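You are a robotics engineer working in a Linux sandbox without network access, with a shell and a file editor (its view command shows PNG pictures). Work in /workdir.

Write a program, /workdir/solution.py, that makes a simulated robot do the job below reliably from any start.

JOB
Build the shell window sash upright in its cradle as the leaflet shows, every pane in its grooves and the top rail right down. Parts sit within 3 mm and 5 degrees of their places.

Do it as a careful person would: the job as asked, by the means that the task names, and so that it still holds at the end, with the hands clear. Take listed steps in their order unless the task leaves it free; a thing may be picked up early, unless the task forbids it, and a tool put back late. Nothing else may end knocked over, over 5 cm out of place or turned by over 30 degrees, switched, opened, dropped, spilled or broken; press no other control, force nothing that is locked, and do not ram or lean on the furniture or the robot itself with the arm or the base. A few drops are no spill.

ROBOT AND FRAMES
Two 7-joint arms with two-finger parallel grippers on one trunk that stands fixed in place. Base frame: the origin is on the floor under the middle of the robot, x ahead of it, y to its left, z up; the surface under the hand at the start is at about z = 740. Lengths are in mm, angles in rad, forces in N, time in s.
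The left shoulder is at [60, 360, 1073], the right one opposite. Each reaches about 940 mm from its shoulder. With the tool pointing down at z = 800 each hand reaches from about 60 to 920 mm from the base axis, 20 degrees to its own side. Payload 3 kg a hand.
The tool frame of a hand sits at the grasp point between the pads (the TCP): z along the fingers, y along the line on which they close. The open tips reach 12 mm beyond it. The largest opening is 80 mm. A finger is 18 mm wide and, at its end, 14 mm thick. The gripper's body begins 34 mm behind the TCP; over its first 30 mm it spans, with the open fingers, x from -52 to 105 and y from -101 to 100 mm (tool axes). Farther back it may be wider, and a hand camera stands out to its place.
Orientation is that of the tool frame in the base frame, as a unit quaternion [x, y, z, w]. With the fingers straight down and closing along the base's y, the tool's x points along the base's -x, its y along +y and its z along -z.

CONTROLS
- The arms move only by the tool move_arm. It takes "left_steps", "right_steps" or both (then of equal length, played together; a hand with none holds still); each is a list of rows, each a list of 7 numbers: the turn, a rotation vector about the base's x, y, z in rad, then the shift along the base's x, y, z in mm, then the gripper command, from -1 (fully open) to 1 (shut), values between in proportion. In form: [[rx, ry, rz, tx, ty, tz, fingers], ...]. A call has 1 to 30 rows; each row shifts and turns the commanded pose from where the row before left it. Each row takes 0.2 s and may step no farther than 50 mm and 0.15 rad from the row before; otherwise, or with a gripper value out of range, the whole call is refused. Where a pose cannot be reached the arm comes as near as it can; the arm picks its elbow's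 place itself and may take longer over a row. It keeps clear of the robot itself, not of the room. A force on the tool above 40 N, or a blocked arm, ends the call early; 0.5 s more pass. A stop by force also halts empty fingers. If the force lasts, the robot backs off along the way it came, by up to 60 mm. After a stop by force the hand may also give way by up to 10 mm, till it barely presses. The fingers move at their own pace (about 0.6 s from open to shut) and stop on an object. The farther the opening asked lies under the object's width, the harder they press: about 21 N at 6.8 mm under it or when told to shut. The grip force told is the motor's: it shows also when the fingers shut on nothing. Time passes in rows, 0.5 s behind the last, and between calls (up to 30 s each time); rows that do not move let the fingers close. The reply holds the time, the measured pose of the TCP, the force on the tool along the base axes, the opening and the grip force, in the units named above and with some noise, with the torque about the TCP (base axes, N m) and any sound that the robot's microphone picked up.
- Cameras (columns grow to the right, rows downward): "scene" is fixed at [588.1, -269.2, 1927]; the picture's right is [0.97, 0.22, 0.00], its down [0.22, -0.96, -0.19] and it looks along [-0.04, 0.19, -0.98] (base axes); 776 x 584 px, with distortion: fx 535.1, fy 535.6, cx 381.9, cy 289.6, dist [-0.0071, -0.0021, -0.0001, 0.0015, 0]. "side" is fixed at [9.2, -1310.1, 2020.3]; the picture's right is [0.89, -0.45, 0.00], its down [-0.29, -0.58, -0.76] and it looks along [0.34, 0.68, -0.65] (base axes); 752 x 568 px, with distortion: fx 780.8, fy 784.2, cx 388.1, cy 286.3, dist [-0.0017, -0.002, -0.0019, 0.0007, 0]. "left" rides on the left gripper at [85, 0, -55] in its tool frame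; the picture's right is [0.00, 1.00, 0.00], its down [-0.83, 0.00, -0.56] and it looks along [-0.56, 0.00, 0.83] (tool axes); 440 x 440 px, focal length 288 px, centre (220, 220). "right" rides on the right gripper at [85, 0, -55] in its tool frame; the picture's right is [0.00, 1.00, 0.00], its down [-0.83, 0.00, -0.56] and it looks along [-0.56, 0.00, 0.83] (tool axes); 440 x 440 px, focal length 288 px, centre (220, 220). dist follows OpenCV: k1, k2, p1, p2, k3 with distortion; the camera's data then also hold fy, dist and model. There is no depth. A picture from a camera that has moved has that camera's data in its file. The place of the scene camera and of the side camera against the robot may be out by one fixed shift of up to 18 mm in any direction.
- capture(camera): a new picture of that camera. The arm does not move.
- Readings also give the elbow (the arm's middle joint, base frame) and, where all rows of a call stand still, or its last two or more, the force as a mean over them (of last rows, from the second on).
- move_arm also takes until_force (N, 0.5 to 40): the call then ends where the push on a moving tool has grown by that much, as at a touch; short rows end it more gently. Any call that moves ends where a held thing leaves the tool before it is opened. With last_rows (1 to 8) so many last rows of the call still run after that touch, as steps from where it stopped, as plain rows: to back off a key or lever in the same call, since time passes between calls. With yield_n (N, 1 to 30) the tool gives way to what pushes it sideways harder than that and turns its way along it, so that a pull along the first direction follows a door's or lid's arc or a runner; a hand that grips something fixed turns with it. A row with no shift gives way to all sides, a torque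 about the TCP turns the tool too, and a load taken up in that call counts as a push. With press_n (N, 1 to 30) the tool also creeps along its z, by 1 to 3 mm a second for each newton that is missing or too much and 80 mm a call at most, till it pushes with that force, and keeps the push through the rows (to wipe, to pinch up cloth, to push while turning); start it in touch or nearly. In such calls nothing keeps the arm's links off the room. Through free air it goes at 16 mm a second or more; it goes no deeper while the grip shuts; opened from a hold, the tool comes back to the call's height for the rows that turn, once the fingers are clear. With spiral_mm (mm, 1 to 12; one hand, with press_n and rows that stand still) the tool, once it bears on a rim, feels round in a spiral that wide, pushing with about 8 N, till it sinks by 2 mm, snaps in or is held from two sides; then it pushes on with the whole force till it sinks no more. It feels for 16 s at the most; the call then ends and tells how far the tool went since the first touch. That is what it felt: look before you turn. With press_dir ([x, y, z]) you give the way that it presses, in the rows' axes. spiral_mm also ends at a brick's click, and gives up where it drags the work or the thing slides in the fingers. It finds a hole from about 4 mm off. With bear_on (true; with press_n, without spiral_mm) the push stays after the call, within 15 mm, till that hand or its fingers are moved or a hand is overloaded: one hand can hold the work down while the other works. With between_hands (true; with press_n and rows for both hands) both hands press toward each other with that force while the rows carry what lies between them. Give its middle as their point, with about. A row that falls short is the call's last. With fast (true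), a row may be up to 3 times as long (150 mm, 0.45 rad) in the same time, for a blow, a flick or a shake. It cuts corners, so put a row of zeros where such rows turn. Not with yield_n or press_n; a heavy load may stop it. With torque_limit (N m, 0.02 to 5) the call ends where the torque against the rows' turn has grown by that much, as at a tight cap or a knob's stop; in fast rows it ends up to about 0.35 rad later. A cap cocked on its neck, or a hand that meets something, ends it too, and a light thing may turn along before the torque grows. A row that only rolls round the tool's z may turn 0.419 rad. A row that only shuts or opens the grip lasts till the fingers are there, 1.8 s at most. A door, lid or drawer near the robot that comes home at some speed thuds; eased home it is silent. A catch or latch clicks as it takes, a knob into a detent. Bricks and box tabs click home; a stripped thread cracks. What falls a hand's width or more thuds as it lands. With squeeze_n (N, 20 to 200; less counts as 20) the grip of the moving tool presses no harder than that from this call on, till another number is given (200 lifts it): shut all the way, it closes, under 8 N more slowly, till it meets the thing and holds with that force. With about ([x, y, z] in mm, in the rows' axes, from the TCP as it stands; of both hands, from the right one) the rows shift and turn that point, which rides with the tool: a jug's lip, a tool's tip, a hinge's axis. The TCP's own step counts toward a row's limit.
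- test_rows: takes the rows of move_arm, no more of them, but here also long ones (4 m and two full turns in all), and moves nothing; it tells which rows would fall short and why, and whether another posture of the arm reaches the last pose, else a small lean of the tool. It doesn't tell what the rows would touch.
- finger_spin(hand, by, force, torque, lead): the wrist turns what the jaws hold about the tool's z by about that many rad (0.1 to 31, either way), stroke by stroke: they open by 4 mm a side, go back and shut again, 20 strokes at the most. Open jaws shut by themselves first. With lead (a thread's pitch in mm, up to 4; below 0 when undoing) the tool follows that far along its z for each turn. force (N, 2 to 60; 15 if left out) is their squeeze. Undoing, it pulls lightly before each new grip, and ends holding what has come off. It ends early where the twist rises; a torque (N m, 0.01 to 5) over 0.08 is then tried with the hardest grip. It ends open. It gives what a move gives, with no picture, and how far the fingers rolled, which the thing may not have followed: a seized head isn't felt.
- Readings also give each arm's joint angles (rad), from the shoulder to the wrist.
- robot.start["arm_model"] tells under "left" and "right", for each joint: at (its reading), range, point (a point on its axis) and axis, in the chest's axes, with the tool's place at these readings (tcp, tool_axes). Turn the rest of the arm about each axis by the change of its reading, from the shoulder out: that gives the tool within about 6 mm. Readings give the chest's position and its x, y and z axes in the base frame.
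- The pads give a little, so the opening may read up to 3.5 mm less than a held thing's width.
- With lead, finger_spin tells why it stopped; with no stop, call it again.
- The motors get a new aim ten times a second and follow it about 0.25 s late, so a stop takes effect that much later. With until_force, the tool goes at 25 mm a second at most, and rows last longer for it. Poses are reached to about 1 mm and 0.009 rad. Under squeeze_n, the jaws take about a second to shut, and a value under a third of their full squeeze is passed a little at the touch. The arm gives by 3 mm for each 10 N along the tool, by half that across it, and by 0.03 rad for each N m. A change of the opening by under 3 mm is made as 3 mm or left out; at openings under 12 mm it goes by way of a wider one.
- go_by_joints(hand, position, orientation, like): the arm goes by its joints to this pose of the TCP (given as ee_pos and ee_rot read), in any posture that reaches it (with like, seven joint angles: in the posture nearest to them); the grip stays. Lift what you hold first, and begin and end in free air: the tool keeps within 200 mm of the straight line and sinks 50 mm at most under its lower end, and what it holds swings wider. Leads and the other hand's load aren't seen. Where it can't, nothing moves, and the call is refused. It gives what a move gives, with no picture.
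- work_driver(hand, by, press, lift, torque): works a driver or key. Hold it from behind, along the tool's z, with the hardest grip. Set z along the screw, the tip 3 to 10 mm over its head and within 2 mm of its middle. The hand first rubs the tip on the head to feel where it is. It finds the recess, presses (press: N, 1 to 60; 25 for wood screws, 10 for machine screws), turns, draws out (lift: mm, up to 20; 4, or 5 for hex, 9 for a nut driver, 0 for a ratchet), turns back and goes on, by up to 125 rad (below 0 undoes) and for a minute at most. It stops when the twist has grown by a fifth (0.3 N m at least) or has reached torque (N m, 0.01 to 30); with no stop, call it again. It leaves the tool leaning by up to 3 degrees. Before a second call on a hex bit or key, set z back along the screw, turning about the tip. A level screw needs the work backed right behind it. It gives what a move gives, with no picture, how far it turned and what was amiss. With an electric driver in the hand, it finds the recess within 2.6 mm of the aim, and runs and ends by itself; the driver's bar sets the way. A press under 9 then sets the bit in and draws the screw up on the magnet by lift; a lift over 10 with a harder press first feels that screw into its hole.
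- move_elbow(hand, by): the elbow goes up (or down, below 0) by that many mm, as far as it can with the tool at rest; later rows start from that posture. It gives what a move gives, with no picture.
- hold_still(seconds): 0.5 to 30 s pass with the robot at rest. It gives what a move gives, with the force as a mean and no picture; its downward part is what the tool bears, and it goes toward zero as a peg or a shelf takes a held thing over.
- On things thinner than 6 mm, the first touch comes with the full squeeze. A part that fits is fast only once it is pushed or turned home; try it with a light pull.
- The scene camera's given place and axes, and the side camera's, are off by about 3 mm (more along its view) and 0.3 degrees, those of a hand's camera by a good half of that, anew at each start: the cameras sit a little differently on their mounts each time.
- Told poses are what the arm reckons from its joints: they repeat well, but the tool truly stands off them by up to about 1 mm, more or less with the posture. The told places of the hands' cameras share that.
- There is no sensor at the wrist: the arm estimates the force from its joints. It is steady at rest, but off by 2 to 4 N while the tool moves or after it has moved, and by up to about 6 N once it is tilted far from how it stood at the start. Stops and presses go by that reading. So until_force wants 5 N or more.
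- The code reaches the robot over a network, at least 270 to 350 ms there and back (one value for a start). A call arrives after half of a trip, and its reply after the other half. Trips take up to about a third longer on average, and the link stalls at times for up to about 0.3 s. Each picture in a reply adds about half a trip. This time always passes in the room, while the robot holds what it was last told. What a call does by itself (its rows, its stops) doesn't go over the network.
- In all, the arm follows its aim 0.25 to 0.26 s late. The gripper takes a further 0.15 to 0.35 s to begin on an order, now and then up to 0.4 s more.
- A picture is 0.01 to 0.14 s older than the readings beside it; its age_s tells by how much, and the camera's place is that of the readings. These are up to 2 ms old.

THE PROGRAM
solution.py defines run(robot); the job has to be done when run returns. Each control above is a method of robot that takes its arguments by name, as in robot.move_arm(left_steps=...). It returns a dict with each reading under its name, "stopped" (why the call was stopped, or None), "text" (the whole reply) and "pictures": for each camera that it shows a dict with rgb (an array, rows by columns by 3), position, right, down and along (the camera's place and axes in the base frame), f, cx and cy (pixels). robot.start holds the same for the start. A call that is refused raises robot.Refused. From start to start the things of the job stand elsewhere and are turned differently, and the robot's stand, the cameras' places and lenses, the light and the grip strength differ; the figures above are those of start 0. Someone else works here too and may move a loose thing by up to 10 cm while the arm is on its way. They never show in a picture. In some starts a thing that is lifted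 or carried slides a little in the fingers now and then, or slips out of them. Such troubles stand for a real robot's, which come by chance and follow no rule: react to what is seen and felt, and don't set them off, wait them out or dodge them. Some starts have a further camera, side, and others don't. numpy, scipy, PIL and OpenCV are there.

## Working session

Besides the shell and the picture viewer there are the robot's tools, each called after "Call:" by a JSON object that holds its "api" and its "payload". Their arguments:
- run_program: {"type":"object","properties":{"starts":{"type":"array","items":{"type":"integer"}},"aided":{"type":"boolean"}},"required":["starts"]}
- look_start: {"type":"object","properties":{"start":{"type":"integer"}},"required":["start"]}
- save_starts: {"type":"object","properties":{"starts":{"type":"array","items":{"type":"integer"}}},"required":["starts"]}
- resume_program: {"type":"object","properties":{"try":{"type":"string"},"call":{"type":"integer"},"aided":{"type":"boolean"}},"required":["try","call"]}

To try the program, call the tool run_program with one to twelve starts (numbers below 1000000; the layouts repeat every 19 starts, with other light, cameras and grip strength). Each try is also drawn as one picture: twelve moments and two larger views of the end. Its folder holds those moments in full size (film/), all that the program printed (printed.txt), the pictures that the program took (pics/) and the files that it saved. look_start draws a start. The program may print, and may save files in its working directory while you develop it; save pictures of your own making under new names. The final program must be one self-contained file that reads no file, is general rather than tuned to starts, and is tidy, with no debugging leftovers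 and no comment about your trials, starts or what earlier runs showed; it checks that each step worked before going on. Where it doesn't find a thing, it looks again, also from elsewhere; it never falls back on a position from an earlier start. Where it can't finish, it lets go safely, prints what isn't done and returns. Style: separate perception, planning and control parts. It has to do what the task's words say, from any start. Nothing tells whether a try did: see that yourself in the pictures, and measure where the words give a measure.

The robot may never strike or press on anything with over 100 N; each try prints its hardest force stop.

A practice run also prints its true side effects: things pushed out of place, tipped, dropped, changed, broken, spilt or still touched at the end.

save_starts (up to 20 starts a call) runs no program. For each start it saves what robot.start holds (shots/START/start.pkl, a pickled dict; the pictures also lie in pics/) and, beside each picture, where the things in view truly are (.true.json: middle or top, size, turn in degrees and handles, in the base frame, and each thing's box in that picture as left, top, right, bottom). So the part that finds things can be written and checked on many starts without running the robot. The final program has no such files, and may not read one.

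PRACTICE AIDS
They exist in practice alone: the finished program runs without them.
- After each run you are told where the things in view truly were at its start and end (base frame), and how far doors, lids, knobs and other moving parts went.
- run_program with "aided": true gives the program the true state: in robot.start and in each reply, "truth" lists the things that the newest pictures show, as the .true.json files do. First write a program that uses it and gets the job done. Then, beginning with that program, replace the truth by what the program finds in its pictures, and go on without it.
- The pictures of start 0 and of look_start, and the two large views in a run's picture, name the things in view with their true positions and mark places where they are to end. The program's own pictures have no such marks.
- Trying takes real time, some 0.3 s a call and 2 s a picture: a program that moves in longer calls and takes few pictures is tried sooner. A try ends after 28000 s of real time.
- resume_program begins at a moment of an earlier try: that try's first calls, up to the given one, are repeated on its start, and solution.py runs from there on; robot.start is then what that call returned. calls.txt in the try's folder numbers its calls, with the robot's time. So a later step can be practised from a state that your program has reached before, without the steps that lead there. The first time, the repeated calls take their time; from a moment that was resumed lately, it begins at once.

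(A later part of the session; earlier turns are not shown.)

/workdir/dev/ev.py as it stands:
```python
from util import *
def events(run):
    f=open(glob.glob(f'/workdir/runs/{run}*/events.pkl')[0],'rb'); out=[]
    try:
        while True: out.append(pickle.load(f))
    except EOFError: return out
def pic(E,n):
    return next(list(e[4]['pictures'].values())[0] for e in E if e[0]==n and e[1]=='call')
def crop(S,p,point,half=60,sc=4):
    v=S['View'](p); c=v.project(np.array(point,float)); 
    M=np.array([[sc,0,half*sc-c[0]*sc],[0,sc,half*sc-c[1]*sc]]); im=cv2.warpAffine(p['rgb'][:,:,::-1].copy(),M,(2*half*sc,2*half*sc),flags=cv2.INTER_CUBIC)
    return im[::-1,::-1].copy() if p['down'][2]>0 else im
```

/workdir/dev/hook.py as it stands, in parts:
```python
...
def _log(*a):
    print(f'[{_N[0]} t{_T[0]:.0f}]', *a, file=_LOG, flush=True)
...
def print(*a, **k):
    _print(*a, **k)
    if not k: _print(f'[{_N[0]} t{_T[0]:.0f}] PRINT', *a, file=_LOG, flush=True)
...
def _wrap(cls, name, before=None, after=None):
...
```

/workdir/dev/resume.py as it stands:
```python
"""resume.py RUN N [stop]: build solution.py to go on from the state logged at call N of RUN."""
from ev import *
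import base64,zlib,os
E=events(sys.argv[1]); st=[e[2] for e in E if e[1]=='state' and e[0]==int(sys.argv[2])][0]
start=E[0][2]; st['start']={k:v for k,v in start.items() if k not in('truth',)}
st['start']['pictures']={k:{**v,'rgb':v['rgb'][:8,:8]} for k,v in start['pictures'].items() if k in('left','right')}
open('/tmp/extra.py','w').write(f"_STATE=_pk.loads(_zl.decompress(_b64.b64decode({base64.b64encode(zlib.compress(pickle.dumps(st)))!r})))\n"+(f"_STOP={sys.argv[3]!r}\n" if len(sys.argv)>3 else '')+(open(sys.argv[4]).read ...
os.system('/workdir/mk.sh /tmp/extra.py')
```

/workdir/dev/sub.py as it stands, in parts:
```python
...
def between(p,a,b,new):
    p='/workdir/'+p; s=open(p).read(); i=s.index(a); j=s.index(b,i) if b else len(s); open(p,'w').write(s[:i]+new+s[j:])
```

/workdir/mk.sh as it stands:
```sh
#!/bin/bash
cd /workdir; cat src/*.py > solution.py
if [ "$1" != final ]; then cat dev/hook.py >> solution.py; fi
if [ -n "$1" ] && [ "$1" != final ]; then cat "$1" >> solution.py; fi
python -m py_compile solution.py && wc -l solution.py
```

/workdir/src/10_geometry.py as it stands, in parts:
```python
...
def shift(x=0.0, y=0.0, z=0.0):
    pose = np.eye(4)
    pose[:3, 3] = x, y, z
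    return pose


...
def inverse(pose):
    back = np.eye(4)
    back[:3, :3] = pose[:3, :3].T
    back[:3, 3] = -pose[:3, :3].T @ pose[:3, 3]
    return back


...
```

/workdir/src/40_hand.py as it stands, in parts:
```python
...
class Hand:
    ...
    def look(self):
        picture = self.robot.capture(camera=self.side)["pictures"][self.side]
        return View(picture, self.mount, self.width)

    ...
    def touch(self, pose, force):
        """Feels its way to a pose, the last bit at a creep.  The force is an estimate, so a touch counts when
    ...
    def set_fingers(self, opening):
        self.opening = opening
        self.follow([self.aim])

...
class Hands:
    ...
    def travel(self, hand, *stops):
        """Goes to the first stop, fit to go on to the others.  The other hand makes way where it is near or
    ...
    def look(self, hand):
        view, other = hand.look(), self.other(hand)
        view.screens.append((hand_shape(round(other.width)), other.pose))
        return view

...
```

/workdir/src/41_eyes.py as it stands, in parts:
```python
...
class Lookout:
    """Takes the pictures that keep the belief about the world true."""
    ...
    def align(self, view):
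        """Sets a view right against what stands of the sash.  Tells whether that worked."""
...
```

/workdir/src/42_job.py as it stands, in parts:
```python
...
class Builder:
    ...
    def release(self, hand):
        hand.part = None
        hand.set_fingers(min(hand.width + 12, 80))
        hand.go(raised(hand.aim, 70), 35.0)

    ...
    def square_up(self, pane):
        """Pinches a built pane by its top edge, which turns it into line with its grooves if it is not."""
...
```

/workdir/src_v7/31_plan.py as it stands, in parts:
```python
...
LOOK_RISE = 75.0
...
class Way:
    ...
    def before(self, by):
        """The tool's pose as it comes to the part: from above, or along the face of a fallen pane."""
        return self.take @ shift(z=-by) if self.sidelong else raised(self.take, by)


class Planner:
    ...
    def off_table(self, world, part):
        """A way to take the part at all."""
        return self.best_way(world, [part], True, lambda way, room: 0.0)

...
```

```bash
cd /workdir; grep -v 'until_force\| sash v\|fit inspect' runs/037_start106/log.txt | cut -c1-170 | grep -v 'fit fit_held' | awk '/^\[413 /{f=1} f' | head -50
cat > /tmp/x.py <<'EOF'
_lh = Lookout.locate_held
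def _biased(self, hand, place, attempt):
    r = _lh(self, hand, place, attempt)
    if r is None or place.kind != 'pane': return r
    return inverse(hand.pose) @ shift(0, -4.5, 0) @ hand.pose @ r
Lookout.locate_held = _biased
_wrap(Builder, 'square_up', lambda s, p: _log('SQUARE', p.centre))
EOF
cd dev; python resume.py 037_start106 413 NOSTOP /tmp/x.py
```

```text
[413 t1121] stock rack[606. 294. 740.] rail[339.  57. 754.] missing []
[413 t1121] == upper pane 4 left from [399.9 558.  740. ] tilt 90 cost 0.8 lift 0.0 open 26 cpu 112 wall 3069
[416 t1129]  feel 9 [-0.4 -0.2 -1.3] [-0.1  0.2  0.2] F [4.7, -2.7, 0.7]
[417 t1130]  fingers 0.8 36.1
[421 t1142]  watch (array([ 227.2, -210.8, 1190.5]), np.float64(8.0))
[423 t1150]  feel 12 [-0.1 -0.4 -1.2] [-0.4 -0.1 -0.1] F [-1.5, -3.4, 0.4]
[426 t1153]  height upper pane 4 0.0
[426 t1153] == top rail right from [339.   57.2 754. ] tilt 0 cost 0.0 lift 0.0 open 52 cpu 114 wall 3203
[431 t1173]  fit find_again rail v1 1.00/0.97/0.84/551 [ 0.1 -1.1  0.8] [ 0.  -0.  -0.5] 
[433 t1178]  feel 9 [-0.   0.1  0.8] [-0.1 -0.1 -0. ] F [0.4, 0.7, 0.4]
[434 t1180]  fingers 25.8 36.1
[437 t1190]  watch (array([ 270. ,  -48.1, 1032.7]), np.float64(0.0))
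[439 t1194]  feel 12 [ 0.3  0.6 21.3] [-0.4 -0.  -0.2] F [1.1, 2.6, -0.5]
[442 t1197]  watch (array([ 269.7,  -48.2, 1032.7]), np.float64(0.0))
[444 t1202]  feel 12 [-0.   0.4 21.1] [ 0.1 -0.2  0. ] F [0.8, 3.8, 0.3]
[447 t1206]  watch (array([ 302.3,   66.2, 1070.8]), np.float64(-22.0))
[449 t1211]  feel 12 [-0.4  0.5 20.7] [-0.1 -0.1  0.2] F [1.2, 2.9, 0.0]
[452 t1214]  watch (array([ 270. ,  -47.4, 1032.3]), np.float64(-0.0))
[454 t1219]  feel 12 [ 0.8 -0.2 29.3] [0.2 0.1 0.1] F [1.1, 0.3, 0.7]
[457 t1222]  watch (array([ 269.1,  -47.9, 1033.4]), np.float64(-0.0))
[459 t1226]  feel 12 [-0.   0.  21.4] [-0.3 -0.3 -0.1] F [0.3, 2.3, -0.3]
[462 t1230]  watch (array([ 303.1,   67.4, 1071. ]), np.float64(-22.0))
[464 t1235]  feel 12 [-0.1  0.4 21.6] [-0.1 -0.1  0.1] F [1.3, 4.5, -1.7]
[467 t1238]  watch (array([ 270.4,  -47.5, 1033.2]), np.float64(0.0))
[469 t1243]  feel 12 [-0.2  0.1 20.1] [-0.3 -0.   0. ] F [0.1, 0.6, 0.6]
[472 t1246]  watch (array([ 269.6,  -47.6, 1033.7]), np.float64(-0.0))
[474 t1251]  feel 12 [ 0.6 -0.5 29.9] [ 0.3 -0.  -0.2] F [-0.3, 0.7, 0.2]
[475 t1252] PRINT the top rail did not go in
[478 t1265]  feel 8 [-0.4 -0.1 -0.1] [ 0.1  0.  -0.1] F [0.2, 1.6, -0.9]
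[483 t1278] stock rack[606. 297. 740.] rail[338.  55. 754.] missing []
[483 t1278] == top rail right from [337.6  55.2 754. ] tilt 10 cost 2.0 lift 0.0 open 52 cpu 124 wall 3638
[486 t1288]  fit find_again rail v1 0.99/0.96/0.86/605 [ 0.9 -0.7  0.5] [ 0.   0.  -0.3] 
[488 t1292]  feel 9 [-0.2  0.2  0.2] [-0.1  0.2  0.3] F [0.3, 0.4, -0.4]
[489 t1294]  fingers 25.8 36.1
[492 t1304]  watch (array([ 279. ,   33.2, 1033.6]), np.float64(-15.0))
[494 t1309]  feel 12 [ 0.3  0.9 21.4] [-0.5 -0.2  0.2] F [0.1, 2.7, 0.3]
[497 t1312]  watch (array([ 280.2,   33.6, 1033.2]), np.float64(-15.0))
[499 t1316]  feel 12 [ 0.2 -0.3 21.3] [ 0.1 -0.  -0.3] F [0.9, 3.4, -0.6]
[502 t1319]  watch (array([ 293.5,   69.7, 1033.1]), np.float64(-22.0))
[504 t1324]  feel 12 [ 0.8  0.1 28.7] [ 0.1  0.2 -0.1] F [1.3, -0.4, -0.5]
[507 t1327]  watch (array([ 281. ,   33.1, 1032.8]), np.float64(-15.0))
[509 t1331]  feel 12 [-0.9  0.3 28.3] [-0.1 -0.3  0. ] F [0.5, 0.7, -1.4]
[512 t1334]  watch (array([ 279.3,   32.9, 1033.2]), np.float64(-15.0))
[514 t1338]  feel 12 [ 0.6  0.5 21. ] [-0.4 -0.2  0.1] F [1.8, 1.8, 0.7]
[517 t1341]  watch (array([ 291.9,   70.3, 1032.5]), np.float64(-22.0))
[519 t1346]  feel 12 [-0.   0.4 20.9] [0.  0.2 0.2] F [0.8, 2.4, 0.3]
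[522 t1349]  watch (array([ 280.5,   33.5, 1033. ]), np.float64(-15.0))
[524 t1354]  feel 12 [ 0.6 -0.4 29. ] [ 0.3 -0.3 -0.3] F [1.3, 0.6, -0.4]
[527 t1356]  watch (array([ 280.2,   33.5, 1033. ]), np.float64(-15.0))
[529 t1361]  feel 12 [-0.4 -0.  27.3] [-0.2  0.   0. ] F [1.9, 1.6, -1.7]
2497 solution.py
```

Call:
{"api": "resume_program", "payload": {"try": "037_start106", "call": 413, "aided": true}}

```text
start 106: the program ran to its end; ended at 1407 s after 123 calls; force stops 0; side effects: none; picture: runs/040_start106/film.png
truly, at the start (base frame, mm): sash rail middle [499.0, -13.0, 754.0], turned -86.0 degrees; sash rail middle [678.0, -63.0, 754.0], turned -98.0 degrees; sash stile middle [509.0, -390.0, 753.0], turned -94.0 degrees; sash mullion middle [613.0, -390.0, 748.0], turned -90.0 degrees; sash mullion middle [765.0, -476.0, 748.0], turned -58.0 degrees; sash mullion middle [365.0, -293.0, 748.0], turned -107.0 degrees; sash stile middle [568.0, -354.0, 753.0], turned -86.0 degrees; shell pane middle [526.0, 342.0, 779.0], turned -93.0 degrees; shell pane middle [520.0, 254.0, 779.0], turned -93.0 degrees; shell pane middle [582.0, 339.0, 779.0], turned -93.0 degrees; shell pane middle [576.0, 251.0, 779.0], turned -93.0 degrees; shell pane middle [638.0, 335.0, 779.0], turned -93.0 degrees; shell pane middle [632.0, 248.0, 779.0], turned -93.0 degrees; shell pane middle [693.0, 332.0, 779.0], turned -93.0 degrees; shell pane middle [688.0, 244.0, 779.0], turned -93.0 degrees; short bar middle [780.0, 165.0, 747.0], turned -109.0 degrees
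truly, at the end (base frame, mm): sash rail middle [583.0, -50.0, 930.0], turned -90.0 degrees; sash rail middle [583.0, -51.0, 769.0], turned -90.0 degrees; sash stile middle [583.0, 106.0, 850.0], turned -100.0 degrees; sash mullion middle [583.0, -126.0, 849.0], turned 83.0 degrees; sash mullion middle [583.0, -50.0, 849.0], turned -24.0 degrees; sash mullion middle [583.0, 26.0, 849.0], turned 144.0 degrees; sash stile middle [583.0, -208.0, 849.0], turned -78.0 degrees; shell pane middle [582.0, -12.0, 812.0], turned -90.0 degrees; shell pane middle [583.0, 64.0, 812.0], turned -90.0 degrees; shell pane middle [583.0, -164.0, 812.0], turned -90.0 degrees; shell pane middle [583.0, -88.0, 812.0], turned -90.0 degrees; shell pane middle [583.0, -12.0, 885.0], turned -90.0 degrees; shell pane middle [582.0, 64.0, 885.0], turned -90.0 degrees; shell pane middle [582.0, -88.0, 885.0], turned -90.0 degrees; shell pane middle [582.0, -164.0, 885.0], turned 11.0 degrees; short bar middle [583.0, -12.0, 849.0], turned -90.0 degrees
the rail slipped out of the right hand
the top rail did not go in
The sash is built.
```

```bash
cd /workdir; grep -v 'until_force\| sash v\|fit inspect\|fit fit_held\|watch' runs/040_start106/log.txt | cut -c1-170 | head -90
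```

```text
[413 t0] == upper pane 4 left from [399.9 558.  740. ] tilt 90 cost 0.8 lift 0.0 open 26 cpu 1 wall 1
[416 t1129]  feel 9 [-0.7 -0.1 -1.3] [ 0.2  0.1 -0. ] F [5.4, -1.9, 0.1]
[417 t1131]  fingers 0.8 35.7
[423 t1150]  feel 12 [-0.2 -0.5  0.1] [-0.3 -0.2  0.1] F [-1.2, -3.9, 1.2]
[426 t1153]  height upper pane 4 0.0
[426 t1153] == top rail right from [339.   57.2 754. ] tilt 0 cost 0.0 lift 0.0 open 52 cpu 3 wall 159
[431 t1174]  fit find_again rail v1 0.99/0.85/0.84/550 [ 0.1 -1.1  0.8] [ 0.  -0.  -0.5]  truth-fit [-1.2 -0.1 -0.8]
[433 t1178]  feel 9 [ 0.  -0.  -0.1] [-0.2  0.  -0.1] F [0.3, -0.4, 0.7]
[434 t1180]  fingers 25.8 35.3
[435 t1182] move_arm {} stopped in row 4 (right hand): the held thing left the tool; the commanded pose is now the measured one
[435 t1182] PRINT the rail slipped out of the right hand
[438 t1192] stock rack[605. 297. 740.] rail[336.  56. 754.] missing []
[438 t1192] == top rail right from [335.6  56.5 754. ] tilt 10 cost 2.0 lift 0.0 open 52 cpu 7 wall 230
[441 t1203]  fit find_again rail v1 1.00/0.96/0.86/604 [ 1.3 -1.   0.6] [ 0.   0.  -0.3]  truth-fit [-0.9 -0.5 -0.6]
[443 t1207]  feel 9 [-0.1 -0.2 -0.1] [-0.2  0.1 -0.1] F [0.3, -0.3, 0.8]
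[444 t1209]  fingers 25.8 36.4
[449 t1224]  feel 12 [ 0.4  0.8 21.1] [-0.2 -0.4  0.2] F [1.0, 1.1, -1.5]
[454 t1232]  feel 12 [-0.5 -0.1 21.7] [0.1 0.  0.1] F [1.7, 0.3, -0.9]
[459 t1240]  feel 12 [-0.5  0.5 20.5] [-0.4 -0.2 -0.1] F [2.5, 2.7, -0.7]
[464 t1249]  feel 12 [ 0.3  0.7 21.6] [ 0.5  0.3 -0.1] F [2.2, 1.9, 2.2]
[469 t1257]  feel 12 [ 0.4 -0.3 27.4] [-0.8 -0.4  0.1] F [0.4, 1.5, -0.7]
[474 t1265]  feel 12 [ 0.   0.2 30.2] [ 0.2  0.3 -0. ] F [1.4, 1.1, 0.6]
[479 t1274]  feel 12 [ 0.   0.3 20.6] [-0.3 -0.3 -0.1] F [0.2, 2.5, -1.0]
[484 t1281]  feel 12 [ 0.4 -0.2 29.8] [ 0.1  0.1 -0.1] F [1.0, 0.4, -0.6]
[485 t1283] PRINT the top rail did not go in
[488 t1295]  feel 8 [-0.2 -0.3  0.2] [ 0.  -0.1  0.2] F [0.2, 0.6, 1.5]
[493 t1308] stock rack[605. 297. 740.] rail[336.  54. 754.] missing []
[493 t1308] SQUARE [583.4  65.6 886.1]
[497 t1322]  feel 9 [-0.1  0.1  0.1] [0.2 0.1 0.1] F [1.3, 0.2, 1.3]
[498 t1323]  fingers 0.8 35.8
[500 t1326] SQUARE [583.4 -10.4 886.1]
[503 t1333]  feel 9 [-0.2  0.3  0.2] [0.2 0.  0.2] F [0.3, 0.1, 0.4]
[504 t1334]  fingers 0.8 35.6
[506 t1337] SQUARE [583.5 -86.4 886.1]
[509 t1343]  feel 9 [ 0.3 -0.1 -0.1] [ 0.1 -0.  -0.2] F [0.5, 0.6, -0.2]
[510 t1345]  fingers 0.8 36.4
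[512 t1348] SQUARE [ 583.6 -162.4  886.1]
[515 t1354]  feel 9 [ 0.3  0.3 -0.2] [-0.3  0.2 -0.2] F [1.1, 0.4, -0.2]
[516 t1356]  fingers 0.8 36.6
[518 t1359] == top rail right from [336.2  54.  754. ] tilt 10 cost 2.0 lift 0.0 open 52 cpu 20 wall 850
[522 t1370]  fit find_again rail v1 0.99/0.97/0.85/479 [ 1.4 -0.9  0.7] [ 0.  -0.  -0.3]  truth-fit [-0.6 -0.1 -0.7]
[524 t1375]  feel 9 [ 0.1  0.2 -0.3] [ 0.1 -0.1 -0.2] F [0.9, 0.4, 0.9]
[525 t1377]  fingers 25.8 36.2
[530 t1391]  feel 12 [0.3 0.3 2.5] [ 0.2  0.  -0.1] F [0.9, -1.2, 4.1]
[533 t1395]  fit height_by_edges rail v1 0.92/0.88/0.62/379 [0.1 0.  0.1] [ 0.  -0.1  0. ]  truth-fit [-0.6 -1.6  0.1]
[533 t1395]  height top rail 0.2
[536 t1407] PRINT The sash is built.
[536 t1407] end wall 965
```

View /workdir/runs/040_start106/film.png

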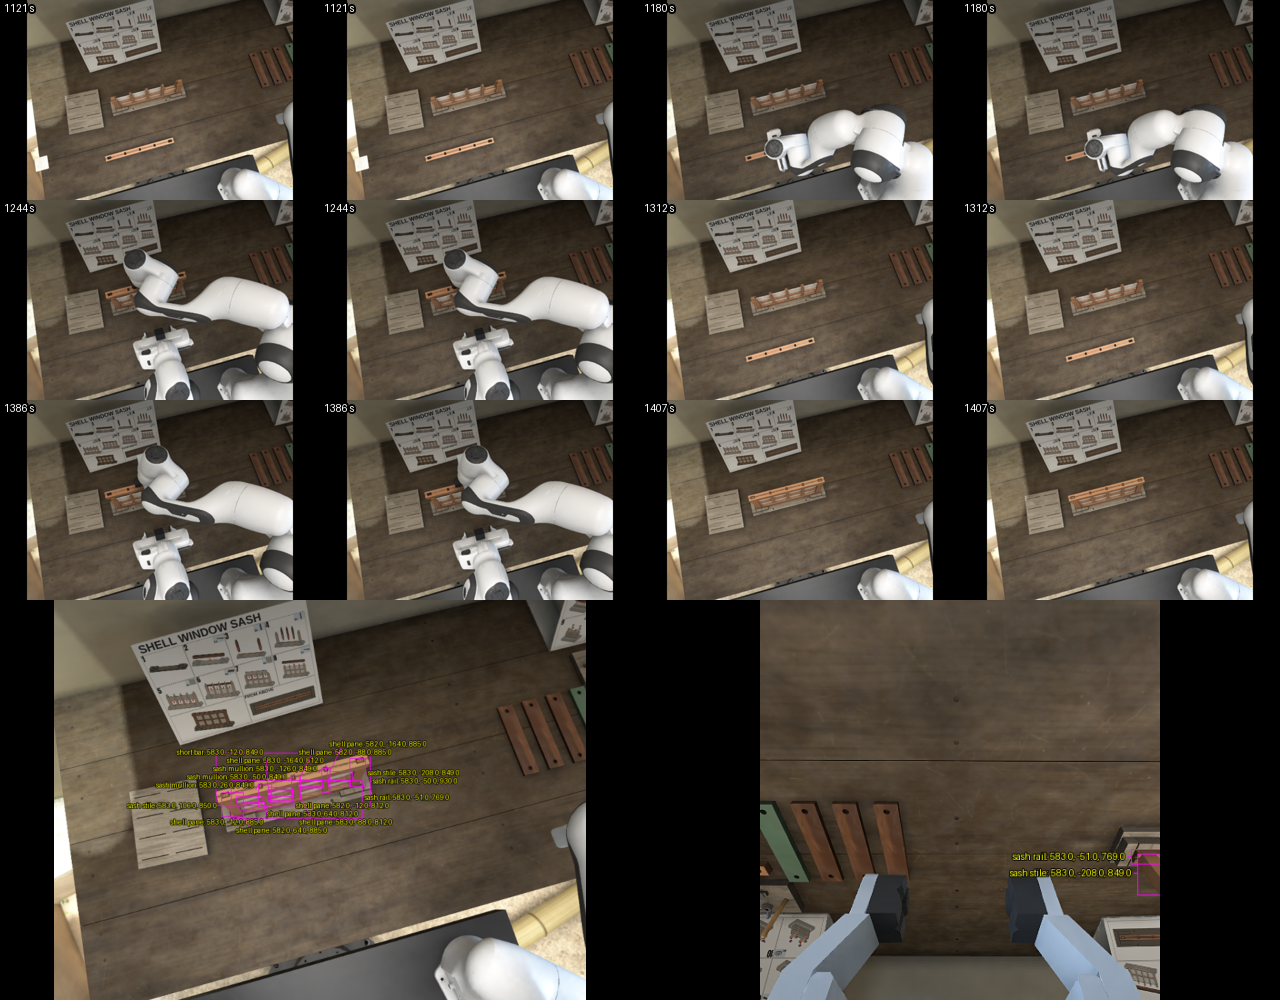

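```bash
cd /workdir/dev; cat > e.py <<'EOF'
from sub import *
between('src/42_job.py','    def square_up(self, pane):','    # ---- the order of things ----','''    def square_up(self, pane):
        """Pinches a built pane by its top edge, which turns it into line with its grooves if it is not."""
        way = self.planner.off_table(self.world, pane)
        if way is None:
            return
        hand = self.hands[way.side]
        hand.opening = way.opening
        try:
            self.hands.travel(hand, way.before(LOOK_RISE), way.take)
            view = self.hands.look(hand)
            self.lookout.align(view)
            if hand.touch(way.take @ inverse(view.tool) @ hand.pose, 9) < 2.5:
                hand.set_fingers(0)
            self.release(hand)
        except Setback as setback:
            print(setback)

''')
EOF
python e.py; cd ..; ./mk.sh; rm -rf src_v8; cp -r src src_v8; df -h /workdir | tail -1
```

```text
2492 solution.py
/dev/vda        252G  6.4G   75G   8% /
```

Call:
{"api": "run_program", "payload": {"starts": [111,112,113,114,115,116,117,118,119,120,121,122]}}

```text
start 111: the program ran to its end; ended at 1055 s after 383 calls; force stops 0; side effects: none; picture: runs/041_start111/film.png
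truly, at the start (base frame, mm): sash rail middle [500.0, -131.0, 754.0], turned -68.0 degrees; sash rail middle [700.0, -127.0, 754.0], turned -89.0 degrees; sash stile middle [497.0, -509.0, 753.0], turned -55.0 degrees; sash mullion middle [676.0, -485.0, 748.0], turned -87.0 degrees; sash mullion middle [723.0, -440.0, 748.0], turned -90.0 degrees; sash mullion middle [793.0, -420.0, 748.0], turned -94.0 degrees; sash stile middle [616.0, -467.0, 753.0], turned -87.0 degrees; shell pane middle [559.0, 318.0, 779.0], turned -121.0 degrees; shell pane middle [513.0, 243.0, 779.0], turned -121.0 degrees; shell pane middle [607.0, 289.0, 779.0], turned -121.0 degrees; shell pane middle [561.0, 214.0, 779.0], turned -121.0 degrees; shell pane middle [655.0, 260.0, 779.0], turned -121.0 degrees; shell pane middle [609.0, 185.0, 779.0], turned -121.0 degrees; shell pane middle [703.0, 231.0, 779.0], turned -121.0 degrees; shell pane middle [657.0, 156.0, 779.0], turned -121.0 degrees; short bar middle [833.0, 252.0, 747.0], turned -115.0 degrees
truly, at the end (base frame, mm): sash rail middle [633.0, -100.0, 769.0], turned -90.0 degrees; sash rail middle [633.0, -100.0, 930.0], turned -90.0 degrees; sash stile middle [633.0, 57.0, 850.0], turned 91.0 degrees; sash mullion middle [633.0, -24.0, 849.0], turned 100.0 degrees; sash mullion middle [633.0, -100.0, 849.0], turned 173.0 degrees; sash mullion middle [633.0, -176.0, 849.0], turned 113.0 degrees; sash stile middle [633.0, -257.0, 849.0], turned -114.0 degrees; shell pane middle [633.0, -62.0, 812.0], turned 90.0 degrees; shell pane middle [633.0, 14.0, 812.0], turned 90.0 degrees; shell pane middle [632.0, 14.0, 885.0], turned 90.0 degrees; shell pane middle [633.0, -137.0, 812.0], turned 91.0 degrees; shell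 pane middle [632.0, -62.0, 885.0], turned 90.0 degrees; shell pane middle [633.0, -214.0, 812.0], turned -90.0 degrees; shell pane middle [634.0, -213.0, 885.0], turned -90.0 degrees; shell pane middle [634.0, -138.0, 885.0], turned -90.0 degrees; short bar middle [633.0, -62.0, 849.0], turned 90.0 degrees
the mullion slipped out of the right hand
the rail slipped out of the left hand
The sash is built.

start 112: the program ran to its end; ended at 975 s after 368 calls; force stops 0; side effects: none; picture: runs/041_start112/film.png
truly, at the start (base frame, mm): sash rail middle [564.0, 3.0, 754.0], turned -88.0 degrees; sash rail middle [738.0, -71.0, 754.0], turned -87.0 degrees; sash stile middle [534.0, -362.0, 753.0], turned -90.0 degrees; sash mullion middle [688.0, -361.0, 748.0], turned -83.0 degrees; sash mullion middle [926.0, -334.0, 748.0], turned 47.0 degrees; sash mullion middle [605.0, -379.0, 748.0], turned -98.0 degrees; sash stile middle [393.0, -260.0, 753.0], turned 49.0 degrees; shell pane middle [545.0, 347.0, 779.0], turned -92.0 degrees; shell pane middle [542.0, 259.0, 779.0], turned -92.0 degrees; shell pane middle [601.0, 345.0, 779.0], turned -92.0 degrees; shell pane middle [598.0, 257.0, 779.0], turned -92.0 degrees; shell pane middle [657.0, 343.0, 779.0], turned -92.0 degrees; shell pane middle [654.0, 255.0, 779.0], turned -92.0 degrees; shell pane middle [713.0, 341.0, 779.0], turned -92.0 degrees; shell pane middle [710.0, 253.0, 779.0], turned -92.0 degrees; short bar middle [471.0, 170.0, 747.0], turned -130.0 degrees
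truly, at the end (base frame, mm): sash rail middle [633.0, 1.0, 930.0], turned -90.0 degrees; sash rail middle [633.0, 0.0, 769.0], turned -90.0 degrees; sash stile middle [633.0, -157.0, 849.0], turned -83.0 degrees; sash mullion middle [633.0, -76.0, 849.0], turned -2.0 degrees; sash mullion middle [633.0, 77.0, 849.0], turned -57.0 degrees; sash mullion middle [633.0, 0.0, 849.0], turned 144.0 degrees; sash stile middle [633.0, 157.0, 849.0], turned -4.0 degrees; shell pane middle [633.0, 38.0, 812.0], turned -90.0 degrees; shell pane middle [633.0, 115.0, 812.0], turned -90.0 degrees; shell pane middle [633.0, -114.0, 812.0], turned -90.0 degrees; shell pane middle [633.0, -38.0, 812.0], turned -90.0 degrees; shell pane middle [632.0, 39.0, 885.0], turned -90.0 degrees; shell pane middle [633.0, 115.0, 885.0], turned -90.0 degrees; shell pane middle [634.0, -114.0, 885.0], turned -90.0 degrees; shell pane middle [634.0, -38.0, 885.0], turned -90.0 degrees; short bar middle [633.0, 38.0, 849.0], turned -90.0 degrees
the stile slipped out of the left hand
The sash is built.

start 113: the program ran to its end; ended at 1160 s after 408 calls; force stops 0; side effects: none; picture: runs/041_start113/film.png
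truly, at the start (base frame, mm): sash rail middle [491.0, 29.0, 754.0], turned -94.0 degrees; sash rail middle [666.0, -35.0, 754.0], turned -84.0 degrees; sash stile middle [404.0, -454.0, 753.0], turned 31.0 degrees; sash mullion middle [625.0, -351.0, 748.0], turned -92.0 degrees; sash mullion middle [695.0, -329.0, 748.0], turned -76.0 degrees; sash mullion middle [814.0, -379.0, 748.0], turned -80.0 degrees; sash stile middle [527.0, -309.0, 753.0], turned -95.0 degrees; shell pane middle [427.0, 419.0, 779.0], turned -102.0 degrees; shell pane middle [409.0, 333.0, 779.0], turned -102.0 degrees; shell pane middle [482.0, 407.0, 779.0], turned -102.0 degrees; shell pane middle [463.0, 321.0, 779.0], turned -102.0 degrees; shell pane middle [537.0, 395.0, 779.0], turned -102.0 degrees; shell pane middle [518.0, 309.0, 779.0], turned -102.0 degrees; shell pane middle [591.0, 384.0, 779.0], turned -102.0 degrees; shell pane middle [573.0, 298.0, 779.0], turned -102.0 degrees; short bar middle [687.0, 183.0, 747.0], turned 16.0 degrees
truly, at the end (base frame, mm): sash rail middle [583.0, 0.0, 769.0], turned -90.0 degrees; sash rail middle [583.0, 0.0, 930.0], turned -90.0 degrees; sash stile middle [583.0, -157.0, 850.0], turned 85.0 degrees; sash mullion middle [583.0, 0.0, 849.0], turned 171.0 degrees; sash mullion middle [583.0, 76.0, 850.0], turned 91.0 degrees; sash mullion middle [583.0, -76.0, 850.0], turned 163.0 degrees; sash stile middle [583.0, 157.0, 850.0], turned -88.0 degrees; shell pane middle [583.0, -114.0, 885.0], turned -90.0 degrees; shell pane middle [583.0, 114.0, 812.0], turned -90.0 degrees; shell pane middle [583.0, -38.0, 812.0], turned -90.0 degrees; shell pane middle [582.0, 38.0, 812.0], turned -90.0 degrees; shell pane middle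 [582.0, 113.0, 885.0], turned 90.0 degrees; shell pane middle [583.0, -115.0, 812.0], turned 89.0 degrees; shell pane middle [583.0, -38.0, 885.0], turned 90.0 degrees; shell pane middle [583.0, 38.0, 885.0], turned 90.0 degrees; short bar middle [583.0, -38.0, 849.0], turned 90.0 degrees
a stile was not where it had been
the rail slipped out of the right hand
The sash is built.

start 114: the program ran to its end; ended at 1039 s after 374 calls; force stops 0; side effects: none; picture: runs/041_start114/film.png
truly, at the start (base frame, mm): sash rail middle [455.0, 10.0, 754.0], turned -87.0 degrees; sash rail middle [663.0, -50.0, 754.0], turned -88.0 degrees; sash stile middle [385.0, -196.0, 753.0], turned 96.0 degrees; sash mullion middle [586.0, -380.0, 748.0], turned -65.0 degrees; sash mullion middle [879.0, -366.0, 748.0], turned 107.0 degrees; sash mullion middle [759.0, -353.0, 748.0], turned -96.0 degrees; sash stile middle [484.0, -345.0, 753.0], turned -79.0 degrees; shell pane middle [415.0, 368.0, 779.0], turned -73.0 degrees; shell pane middle [441.0, 284.0, 779.0], turned -73.0 degrees; shell pane middle [469.0, 384.0, 779.0], turned -73.0 degrees; shell pane middle [494.0, 300.0, 779.0], turned -73.0 degrees; shell pane middle [522.0, 400.0, 779.0], turned -73.0 degrees; shell pane middle [548.0, 316.0, 779.0], turned -73.0 degrees; shell pane middle [576.0, 416.0, 779.0], turned -73.0 degrees; shell pane middle [601.0, 332.0, 779.0], turned -73.0 degrees; short bar middle [774.0, 39.0, 747.0], turned 158.0 degrees
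truly, at the end (base frame, mm): sash rail middle [583.0, 0.0, 769.0], turned -90.0 degrees; sash rail middle [583.0, 0.0, 930.0], turned -90.0 degrees; sash stile middle [583.0, 157.0, 850.0], turned -88.0 degrees; sash mullion middle [583.0, 76.0, 849.0], turned 6.0 degrees; sash mullion middle [583.0, -76.0, 849.0], turned -94.0 degrees; sash mullion middle [583.0, 0.0, 849.0], turned 167.0 degrees; sash stile middle [583.0, -158.0, 850.0], turned -93.0 degrees; shell pane middle [582.0, 37.0, 885.0], turned -90.0 degrees; shell pane middle [583.0, 114.0, 812.0], turned -90.0 degrees; shell pane middle [583.0, 38.0, 812.0], turned -90.0 degrees; shell pane middle [583.0, -38.0, 812.0], turned -90.0 degrees; shell pane middle [583.0, -114.0, 812.0], turned -90.0 degrees; shell pane middle [583.0, -38.0, 885.0], turned -90.0 degrees; shell pane middle [583.0, -115.0, 885.0], turned -90.0 degrees; shell pane middle [583.0, 113.0, 885.0], turned -90.0 degrees; short bar middle [583.0, 38.0, 849.0], turned 90.0 degrees
the pane slipped out of the left hand
the pane slipped out of the left hand
The sash is built.

start 115: the program ran to its end; ended at 1027 s after 370 calls; force stops 0; side effects: none; picture: runs/041_start115/film.png
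truly, at the start (base frame, mm): sash rail middle [516.0, -6.0, 754.0], turned -87.0 degrees; sash rail middle [744.0, -5.0, 754.0], turned -101.0 degrees; sash stile middle [415.0, -254.0, 753.0], turned 73.0 degrees; sash mullion middle [838.0, -102.0, 748.0], turned 94.0 degrees; sash mullion middle [724.0, -292.0, 748.0], turned -89.0 degrees; sash mullion middle [783.0, -360.0, 748.0], turned -78.0 degrees; sash stile middle [651.0, -313.0, 753.0], turned -91.0 degrees; shell pane middle [490.0, 442.0, 779.0], turned -77.0 degrees; shell pane middle [509.0, 356.0, 779.0], turned -77.0 degrees; shell pane middle [544.0, 454.0, 779.0], turned -77.0 degrees; shell pane middle [564.0, 368.0, 779.0], turned -77.0 degrees; shell pane middle [599.0, 467.0, 779.0], turned -77.0 degrees; shell pane middle [619.0, 381.0, 779.0], turned -77.0 degrees; shell pane middle [654.0, 479.0, 779.0], turned -77.0 degrees; shell pane middle [673.0, 393.0, 779.0], turned -77.0 degrees; short bar middle [844.0, 329.0, 747.0], turned 7.0 degrees
truly, at the end (base frame, mm): sash rail middle [633.0, 50.0, 769.0], turned -90.0 degrees; sash rail middle [633.0, 50.0, 930.0], turned -90.0 degrees; sash stile middle [633.0, -107.0, 850.0], turned -90.0 degrees; sash mullion middle [633.0, 126.0, 849.0], turned 77.0 degrees; sash mullion middle [633.0, 50.0, 849.0], turned 8.0 degrees; sash mullion middle [633.0, -26.0, 849.0], turned 125.0 degrees; sash stile middle [633.0, 207.0, 850.0], turned 90.0 degrees; shell pane middle [634.0, 164.0, 812.0], turned -90.0 degrees; shell pane middle [633.0, 88.0, 812.0], turned -90.0 degrees; shell pane middle [633.0, 12.0, 812.0], turned -90.0 degrees; shell pane middle [633.0, -64.0, 812.0], turned -90.0 degrees; shell pane middle [633.0, 164.0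, 885.0], turned -90.0 degrees; shell pane middle [634.0, 88.0, 885.0], turned -90.0 degrees; shell pane middle [633.0, 12.0, 885.0], turned -90.0 degrees; shell pane middle [633.0, -64.0, 885.0], turned -90.0 degrees; short bar middle [634.0, 88.0, 849.0], turned 90.0 degrees
the fingers met something on the way to a stile
The sash is built.

start 116: the program ran to its end; ended at 957 s after 357 calls; force stops 0; side effects: none; picture: runs/041_start116/film.png
truly, at the start (base frame, mm): sash rail middle [489.0, 33.0, 754.0], turned -102.0 degrees; sash rail middle [657.0, -97.0, 754.0], turned -91.0 degrees; sash stile middle [826.0, -423.0, 753.0], turned 80.0 degrees; sash mullion middle [526.0, -318.0, 748.0], turned -20.0 degrees; sash mullion middle [583.0, -447.0, 748.0], turned -139.0 degrees; sash mullion middle [749.0, -194.0, 748.0], turned -63.0 degrees; sash stile middle [495.0, -216.0, 753.0], turned 176.0 degrees; shell pane middle [574.0, 356.0, 779.0], turned -69.0 degrees; shell pane middle [606.0, 274.0, 779.0], turned -69.0 degrees; shell pane middle [626.0, 376.0, 779.0], turned -69.0 degrees; shell pane middle [658.0, 294.0, 779.0], turned -69.0 degrees; shell pane middle [678.0, 397.0, 779.0], turned -69.0 degrees; shell pane middle [710.0, 314.0, 779.0], turned -69.0 degrees; shell pane middle [731.0, 417.0, 779.0], turned -69.0 degrees; shell pane middle [762.0, 335.0, 779.0], turned -69.0 degrees; short bar middle [376.0, 239.0, 747.0], turned 170.0 degrees
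truly, at the end (base frame, mm): sash rail middle [583.0, 0.0, 769.0], turned -90.0 degrees; sash rail middle [583.0, 0.0, 930.0], turned -90.0 degrees; sash stile middle [583.0, 157.0, 850.0], turned 65.0 degrees; sash mullion middle [583.0, 0.0, 850.0], turned -34.0 degrees; sash mullion middle [583.0, 76.0, 850.0], turned -174.0 degrees; sash mullion middle [583.0, -76.0, 850.0], turned 64.0 degrees; sash stile middle [583.0, -157.0, 850.0], turned 111.0 degrees; shell pane middle [583.0, 115.0, 812.0], turned -90.0 degrees; shell pane middle [583.0, 39.0, 812.0], turned -90.0 degrees; shell pane middle [583.0, -37.0, 812.0], turned -90.0 degrees; shell pane middle [584.0, -114.0, 812.0], turned -90.0 degrees; shell pane middle [583.0, 114.0, 885.0], turned -90.0 degrees; shell pane middle [583.0, 38.0, 885.0], turned -90.0 degrees; shell pane middle [583.0, -38.0, 885.0], turned -90.0 degrees; shell pane middle [583.0, -114.0, 885.0], turned -90.0 degrees; short bar middle [583.0, 114.0, 849.0], turned 90.0 degrees
The sash is built.

start 117: the program ran to its end; ended at 998 s after 364 calls; force stops 0; side effects: none; picture: runs/041_start117/film.png
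truly, at the start (base frame, mm): sash rail middle [498.0, 57.0, 754.0], turned -94.0 degrees; sash rail middle [656.0, 88.0, 754.0], turned -85.0 degrees; sash stile middle [369.0, -212.0, 753.0], turned 20.0 degrees; sash mullion middle [598.0, -268.0, 748.0], turned 80.0 degrees; sash mullion middle [720.0, -215.0, 748.0], turned -92.0 degrees; sash mullion middle [844.0, -282.0, 748.0], turned 77.0 degrees; sash stile middle [437.0, -414.0, 753.0], turned -131.0 degrees; shell pane middle [496.0, 422.0, 779.0], turned -85.0 degrees; shell pane middle [505.0, 335.0, 779.0], turned -85.0 degrees; shell pane middle [552.0, 427.0, 779.0], turned -85.0 degrees; shell pane middle [560.0, 340.0, 779.0], turned -85.0 degrees; shell pane middle [608.0, 433.0, 779.0], turned -85.0 degrees; shell pane middle [616.0, 345.0, 779.0], turned -85.0 degrees; shell pane middle [663.0, 438.0, 779.0], turned -85.0 degrees; shell pane middle [672.0, 350.0, 779.0], turned -85.0 degrees; short bar middle [735.0, 14.0, 747.0], turned 67.0 degrees
truly, at the end (base frame, mm): sash rail middle [583.0, 50.0, 769.0], turned -90.0 degrees; sash rail middle [583.0, 50.0, 930.0], turned -90.0 degrees; sash stile middle [583.0, 208.0, 850.0], turned -89.0 degrees; sash mullion middle [583.0, 127.0, 849.0], turned -5.0 degrees; sash mullion middle [583.0, -26.0, 849.0], turned -172.0 degrees; sash mullion middle [583.0, 50.0, 849.0], turned 4.0 degrees; sash stile middle [583.0, -107.0, 850.0], turned -90.0 degrees; shell pane middle [583.0, 165.0, 812.0], turned -90.0 degrees; shell pane middle [583.0, 89.0, 812.0], turned -90.0 degrees; shell pane middle [583.0, 12.0, 812.0], turned -90.0 degrees; shell pane middle [583.0, -64.0, 812.0], turned -90.0 degrees; shell pane middle [583.0, 165.0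, 885.0], turned -90.0 degrees; shell pane middle [583.0, 88.0, 885.0], turned -90.0 degrees; shell pane middle [583.0, 12.0, 885.0], turned -90.0 degrees; shell pane middle [582.0, -64.0, 885.0], turned -90.0 degrees; short bar middle [583.0, 12.0, 849.0], turned 90.0 degrees
The sash is built.

start 118: the program ran to its end; ended at 969 s after 353 calls; force stops 0; side effects: none; picture: runs/041_start118/film.png
truly, at the start (base frame, mm): sash rail middle [545.0, -10.0, 754.0], turned -91.0 degrees; sash rail middle [720.0, 2.0, 754.0], turned -96.0 degrees; sash stile middle [588.0, -369.0, 753.0], turned -90.0 degrees; sash mullion middle [658.0, -308.0, 748.0], turned -92.0 degrees; sash mullion middle [724.0, -360.0, 748.0], turned -81.0 degrees; sash mullion middle [801.0, -348.0, 748.0], turned 77.0 degrees; sash stile middle [370.0, -307.0, 753.0], turned 149.0 degrees; shell pane middle [535.0, 346.0, 779.0], turned -86.0 degrees; shell pane middle [541.0, 258.0, 779.0], turned -86.0 degrees; shell pane middle [591.0, 350.0, 779.0], turned -86.0 degrees; shell pane middle [597.0, 262.0, 779.0], turned -86.0 degrees; shell pane middle [647.0, 354.0, 779.0], turned -86.0 degrees; shell pane middle [653.0, 266.0, 779.0], turned -86.0 degrees; shell pane middle [703.0, 358.0, 779.0], turned -86.0 degrees; shell pane middle [709.0, 270.0, 779.0], turned -86.0 degrees; short bar middle [779.0, 90.0, 747.0], turned 88.0 degrees
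truly, at the end (base frame, mm): sash rail middle [633.0, 0.0, 769.0], turned -90.0 degrees; sash rail middle [633.0, 0.0, 930.0], turned -90.0 degrees; sash stile middle [633.0, 157.0, 849.0], turned -38.0 degrees; sash mullion middle [633.0, 76.0, 849.0], turned -98.0 degrees; sash mullion middle [633.0, 0.0, 849.0], turned -16.0 degrees; sash mullion middle [633.0, -76.0, 849.0], turned 136.0 degrees; sash stile middle [633.0, -157.0, 849.0], turned 124.0 degrees; shell pane middle [633.0, 114.0, 812.0], turned -90.0 degrees; shell pane middle [633.0, 38.0, 812.0], turned -90.0 degrees; shell pane middle [633.0, -38.0, 812.0], turned -90.0 degrees; shell pane middle [633.0, -114.0, 812.0], turned -90.0 degrees; shell pane middle [634.0, 114.0, 885.0], turned -90.0 degrees; shell pane middle [633.0, 37.0, 885.0], turned -90.0 degrees; shell pane middle [634.0, -39.0, 885.0], turned -90.0 degrees; shell pane middle [634.0, -115.0, 885.0], turned -90.0 degrees; short bar middle [633.0, 38.0, 849.0], turned 90.0 degrees
a stile was not where it had been
The sash is built.

start 119: the program ran to its end; ended at 1317 s after 450 calls; force stops 0; side effects: none; picture: runs/041_start119/film.png
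truly, at the start (base frame, mm): sash rail middle [504.0, -123.0, 754.0], turned -89.0 degrees; sash rail middle [675.0, -113.0, 754.0], turned -89.0 degrees; sash stile middle [430.0, -406.0, 753.0], turned -133.0 degrees; sash mullion middle [673.0, -533.0, 748.0], turned 94.0 degrees; sash mullion middle [854.0, -557.0, 748.0], turned 101.0 degrees; sash mullion middle [763.0, -440.0, 748.0], turned -87.0 degrees; sash stile middle [542.0, -470.0, 753.0], turned -87.0 degrees; shell pane middle [491.0, 291.0, 779.0], turned -122.0 degrees; shell pane middle [445.0, 216.0, 779.0], turned -122.0 degrees; shell pane middle [539.0, 261.0, 779.0], turned -122.0 degrees; shell pane middle [492.0, 187.0, 779.0], turned -122.0 degrees; shell pane middle [586.0, 232.0, 779.0], turned -122.0 degrees; shell pane middle [540.0, 157.0, 779.0], turned -122.0 degrees; shell pane middle [634.0, 202.0, 779.0], turned -122.0 degrees; shell pane middle [587.0, 127.0, 779.0], turned -122.0 degrees; short bar middle [755.0, 184.0, 747.0], turned 159.0 degrees
truly, at the end (base frame, mm): sash rail middle [583.0, -150.0, 930.0], turned -90.0 degrees; sash rail middle [583.0, -151.0, 769.0], turned -90.0 degrees; sash stile middle [583.0, 7.0, 850.0], turned -91.0 degrees; sash mullion middle [583.0, -74.0, 849.0], turned 3.0 degrees; sash mullion middle [583.0, -227.0, 850.0], turned -122.0 degrees; sash mullion middle [583.0, -150.0, 849.0], turned 2.0 degrees; sash stile middle [583.0, -308.0, 850.0], turned -89.0 degrees; shell pane middle [583.0, -112.0, 812.0], turned 90.0 degrees; shell pane middle [583.0, -36.0, 812.0], turned -90.0 degrees; shell pane middle [583.0, -37.0, 885.0], turned 90.0 degrees; shell pane middle [583.0, -189.0, 812.0], turned 90.0 degrees; shell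 pane middle [582.0, -113.0, 885.0], turned 90.0 degrees; shell pane middle [582.0, -265.0, 812.0], turned -90.0 degrees; shell pane middle [583.0, -265.0, 885.0], turned -90.0 degrees; shell pane middle [582.0, -189.0, 885.0], turned 90.0 degrees; short bar middle [583.0, -112.0, 849.0], turned 90.0 degrees
the mullion slipped out of the right hand
the bar slipped out of the left hand
the rail slipped out of the right hand
The sash is built.

start 120: the program ran to its end; ended at 1045 s after 379 calls; force stops 0; side effects: none; picture: runs/041_start120/film.png
truly, at the start (base frame, mm): sash rail middle [441.0, -88.0, 754.0], turned -87.0 degrees; sash rail middle [683.0, -153.0, 754.0], turned -87.0 degrees; sash stile middle [401.0, -393.0, 753.0], turned -111.0 degrees; sash mullion middle [778.0, -366.0, 748.0], turned -82.0 degrees; sash mullion middle [679.0, -448.0, 748.0], turned -98.0 degrees; sash mullion middle [733.0, -440.0, 748.0], turned -90.0 degrees; sash stile middle [534.0, -477.0, 753.0], turned -58.0 degrees; shell pane middle [459.0, 340.0, 779.0], turned -112.0 degrees; shell pane middle [425.0, 259.0, 779.0], turned -112.0 degrees; shell pane middle [510.0, 319.0, 779.0], turned -112.0 degrees; shell pane middle [477.0, 238.0, 779.0], turned -112.0 degrees; shell pane middle [562.0, 298.0, 779.0], turned -112.0 degrees; shell pane middle [528.0, 216.0, 779.0], turned -112.0 degrees; shell pane middle [614.0, 276.0, 779.0], turned -112.0 degrees; shell pane middle [580.0, 195.0, 779.0], turned -112.0 degrees; short bar middle [790.0, 31.0, 747.0], turned 89.0 degrees
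truly, at the end (base frame, mm): sash rail middle [583.0, -100.0, 769.0], turned -90.0 degrees; sash rail middle [583.0, -100.0, 930.0], turned -90.0 degrees; sash stile middle [583.0, -257.0, 849.0], turned 93.0 degrees; sash mullion middle [583.0, -176.0, 849.0], turned 27.0 degrees; sash mullion middle [583.0, -24.0, 849.0], turned -86.0 degrees; sash mullion middle [583.0, -100.0, 849.0], turned -146.0 degrees; sash stile middle [583.0, 57.0, 849.0], turned 66.0 degrees; shell pane middle [584.0, -62.0, 812.0], turned -90.0 degrees; shell pane middle [583.0, 14.0, 812.0], turned -90.0 degrees; shell pane middle [584.0, -214.0, 812.0], turned -90.0 degrees; shell pane middle [583.0, -138.0, 812.0], turned -90.0 degrees; shell pane middle [583.0, -62.0, 885.0], turned 90.0 degrees; shell pane middle [584.0, 14.0, 885.0], turned -90.0 degrees; shell pane middle [583.0, -214.0, 885.0], turned -90.0 degrees; shell pane middle [583.0, -138.0, 885.0], turned 90.0 degrees; short bar middle [583.0, 14.0, 849.0], turned 90.0 degrees
the fingers closed amiss at a stile
The sash is built.

start 121: the program ran to its end; ended at 1133 s after 406 calls; force stops 0; side effects: none; picture: runs/041_start121/film.png
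truly, at the start (base frame, mm): sash rail middle [568.0, -96.0, 754.0], turned -87.0 degrees; sash rail middle [706.0, -90.0, 754.0], turned -87.0 degrees; sash stile middle [523.0, -434.0, 753.0], turned 103.0 degrees; sash mullion middle [709.0, -442.0, 748.0], turned -89.0 degrees; sash mullion middle [382.0, -314.0, 748.0], turned 90.0 degrees; sash mullion middle [818.0, -442.0, 748.0], turned -50.0 degrees; sash stile middle [607.0, -404.0, 753.0], turned 97.0 degrees; shell pane middle [558.0, 353.0, 779.0], turned -120.0 degrees; shell pane middle [515.0, 277.0, 779.0], turned -120.0 degrees; shell pane middle [607.0, 326.0, 779.0], turned -120.0 degrees; shell pane middle [563.0, 249.0, 779.0], turned -120.0 degrees; shell pane middle [655.0, 298.0, 779.0], turned -120.0 degrees; shell pane middle [612.0, 221.0, 779.0], turned -120.0 degrees; shell pane middle [704.0, 270.0, 779.0], turned -120.0 degrees; shell pane middle [660.0, 194.0, 779.0], turned -120.0 degrees; short bar middle [858.0, 157.0, 747.0], turned -78.0 degrees
truly, at the end (base frame, mm): sash rail middle [633.0, -100.0, 769.0], turned -90.0 degrees; sash rail middle [633.0, -100.0, 930.0], turned -90.0 degrees; sash stile middle [633.0, 57.0, 850.0], turned 90.0 degrees; sash mullion middle [633.0, -24.0, 849.0], turned -99.0 degrees; sash mullion middle [633.0, -100.0, 849.0], turned 121.0 degrees; sash mullion middle [633.0, -176.0, 850.0], turned 90.0 degrees; sash stile middle [633.0, -257.0, 850.0], turned 90.0 degrees; shell pane middle [633.0, -62.0, 812.0], turned 90.0 degrees; shell pane middle [634.0, 14.0, 812.0], turned 90.0 degrees; shell pane middle [633.0, 14.0, 885.0], turned 90.0 degrees; shell pane middle [633.0, -138.0, 812.0], turned 90.0 degrees; shell pane middle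 [634.0, -62.0, 885.0], turned 90.0 degrees; shell pane middle [633.0, -215.0, 812.0], turned -90.0 degrees; shell pane middle [633.0, -214.0, 885.0], turned -90.0 degrees; shell pane middle [634.0, -138.0, 885.0], turned 90.0 degrees; short bar middle [633.0, -214.0, 849.0], turned -90.0 degrees
The sash is built.

start 122: the program ran to its end; ended at 1061 s after 375 calls; force stops 0; side effects: none; picture: runs/041_start122/film.png
truly, at the start (base frame, mm): sash rail middle [494.0, -115.0, 754.0], turned -80.0 degrees; sash rail middle [669.0, -115.0, 754.0], turned -94.0 degrees; sash stile middle [337.0, -356.0, 753.0], turned -80.0 degrees; sash mullion middle [584.0, -466.0, 748.0], turned -61.0 degrees; sash mullion middle [681.0, -466.0, 748.0], turned -90.0 degrees; sash mullion middle [865.0, -395.0, 748.0], turned -34.0 degrees; sash stile middle [437.0, -536.0, 753.0], turned 111.0 degrees; shell pane middle [393.0, 311.0, 779.0], turned -101.0 degrees; shell pane middle [376.0, 225.0, 779.0], turned -101.0 degrees; shell pane middle [448.0, 300.0, 779.0], turned -101.0 degrees; shell pane middle [431.0, 214.0, 779.0], turned -101.0 degrees; shell pane middle [503.0, 289.0, 779.0], turned -101.0 degrees; shell pane middle [486.0, 203.0, 779.0], turned -101.0 degrees; shell pane middle [558.0, 278.0, 779.0], turned -101.0 degrees; shell pane middle [541.0, 191.0, 779.0], turned -101.0 degrees; short bar middle [800.0, 332.0, 747.0], turned 5.0 degrees
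truly, at the end (base frame, mm): sash rail middle [583.0, -100.0, 930.0], turned -90.0 degrees; sash rail middle [583.0, -100.0, 769.0], turned -90.0 degrees; sash stile middle [583.0, -257.0, 849.0], turned 104.0 degrees; sash mullion middle [583.0, -100.0, 850.0], turned -172.0 degrees; sash mullion middle [583.0, -24.0, 849.0], turned 9.0 degrees; sash mullion middle [583.0, -176.0, 850.0], turned 19.0 degrees; sash stile middle [583.0, 57.0, 849.0], turned 88.0 degrees; shell pane middle [583.0, -62.0, 812.0], turned -90.0 degrees; shell pane middle [583.0, 15.0, 812.0], turned -90.0 degrees; shell pane middle [583.0, -214.0, 812.0], turned -90.0 degrees; shell pane middle [583.0, -137.0, 812.0], turned -90.0 degrees; shell pane middle [582.0, -61.0, 885.0], turned -89.0 degrees; shell pane middle [584.0, 14.0, 885.0], turned -90.0 degrees; shell pane middle [584.0, -214.0, 885.0], turned -90.0 degrees; shell pane middle [583.0, -138.0, 885.0], turned -90.0 degrees; short bar middle [583.0, -138.0, 849.0], turned -90.0 degrees
The sash is built.
```

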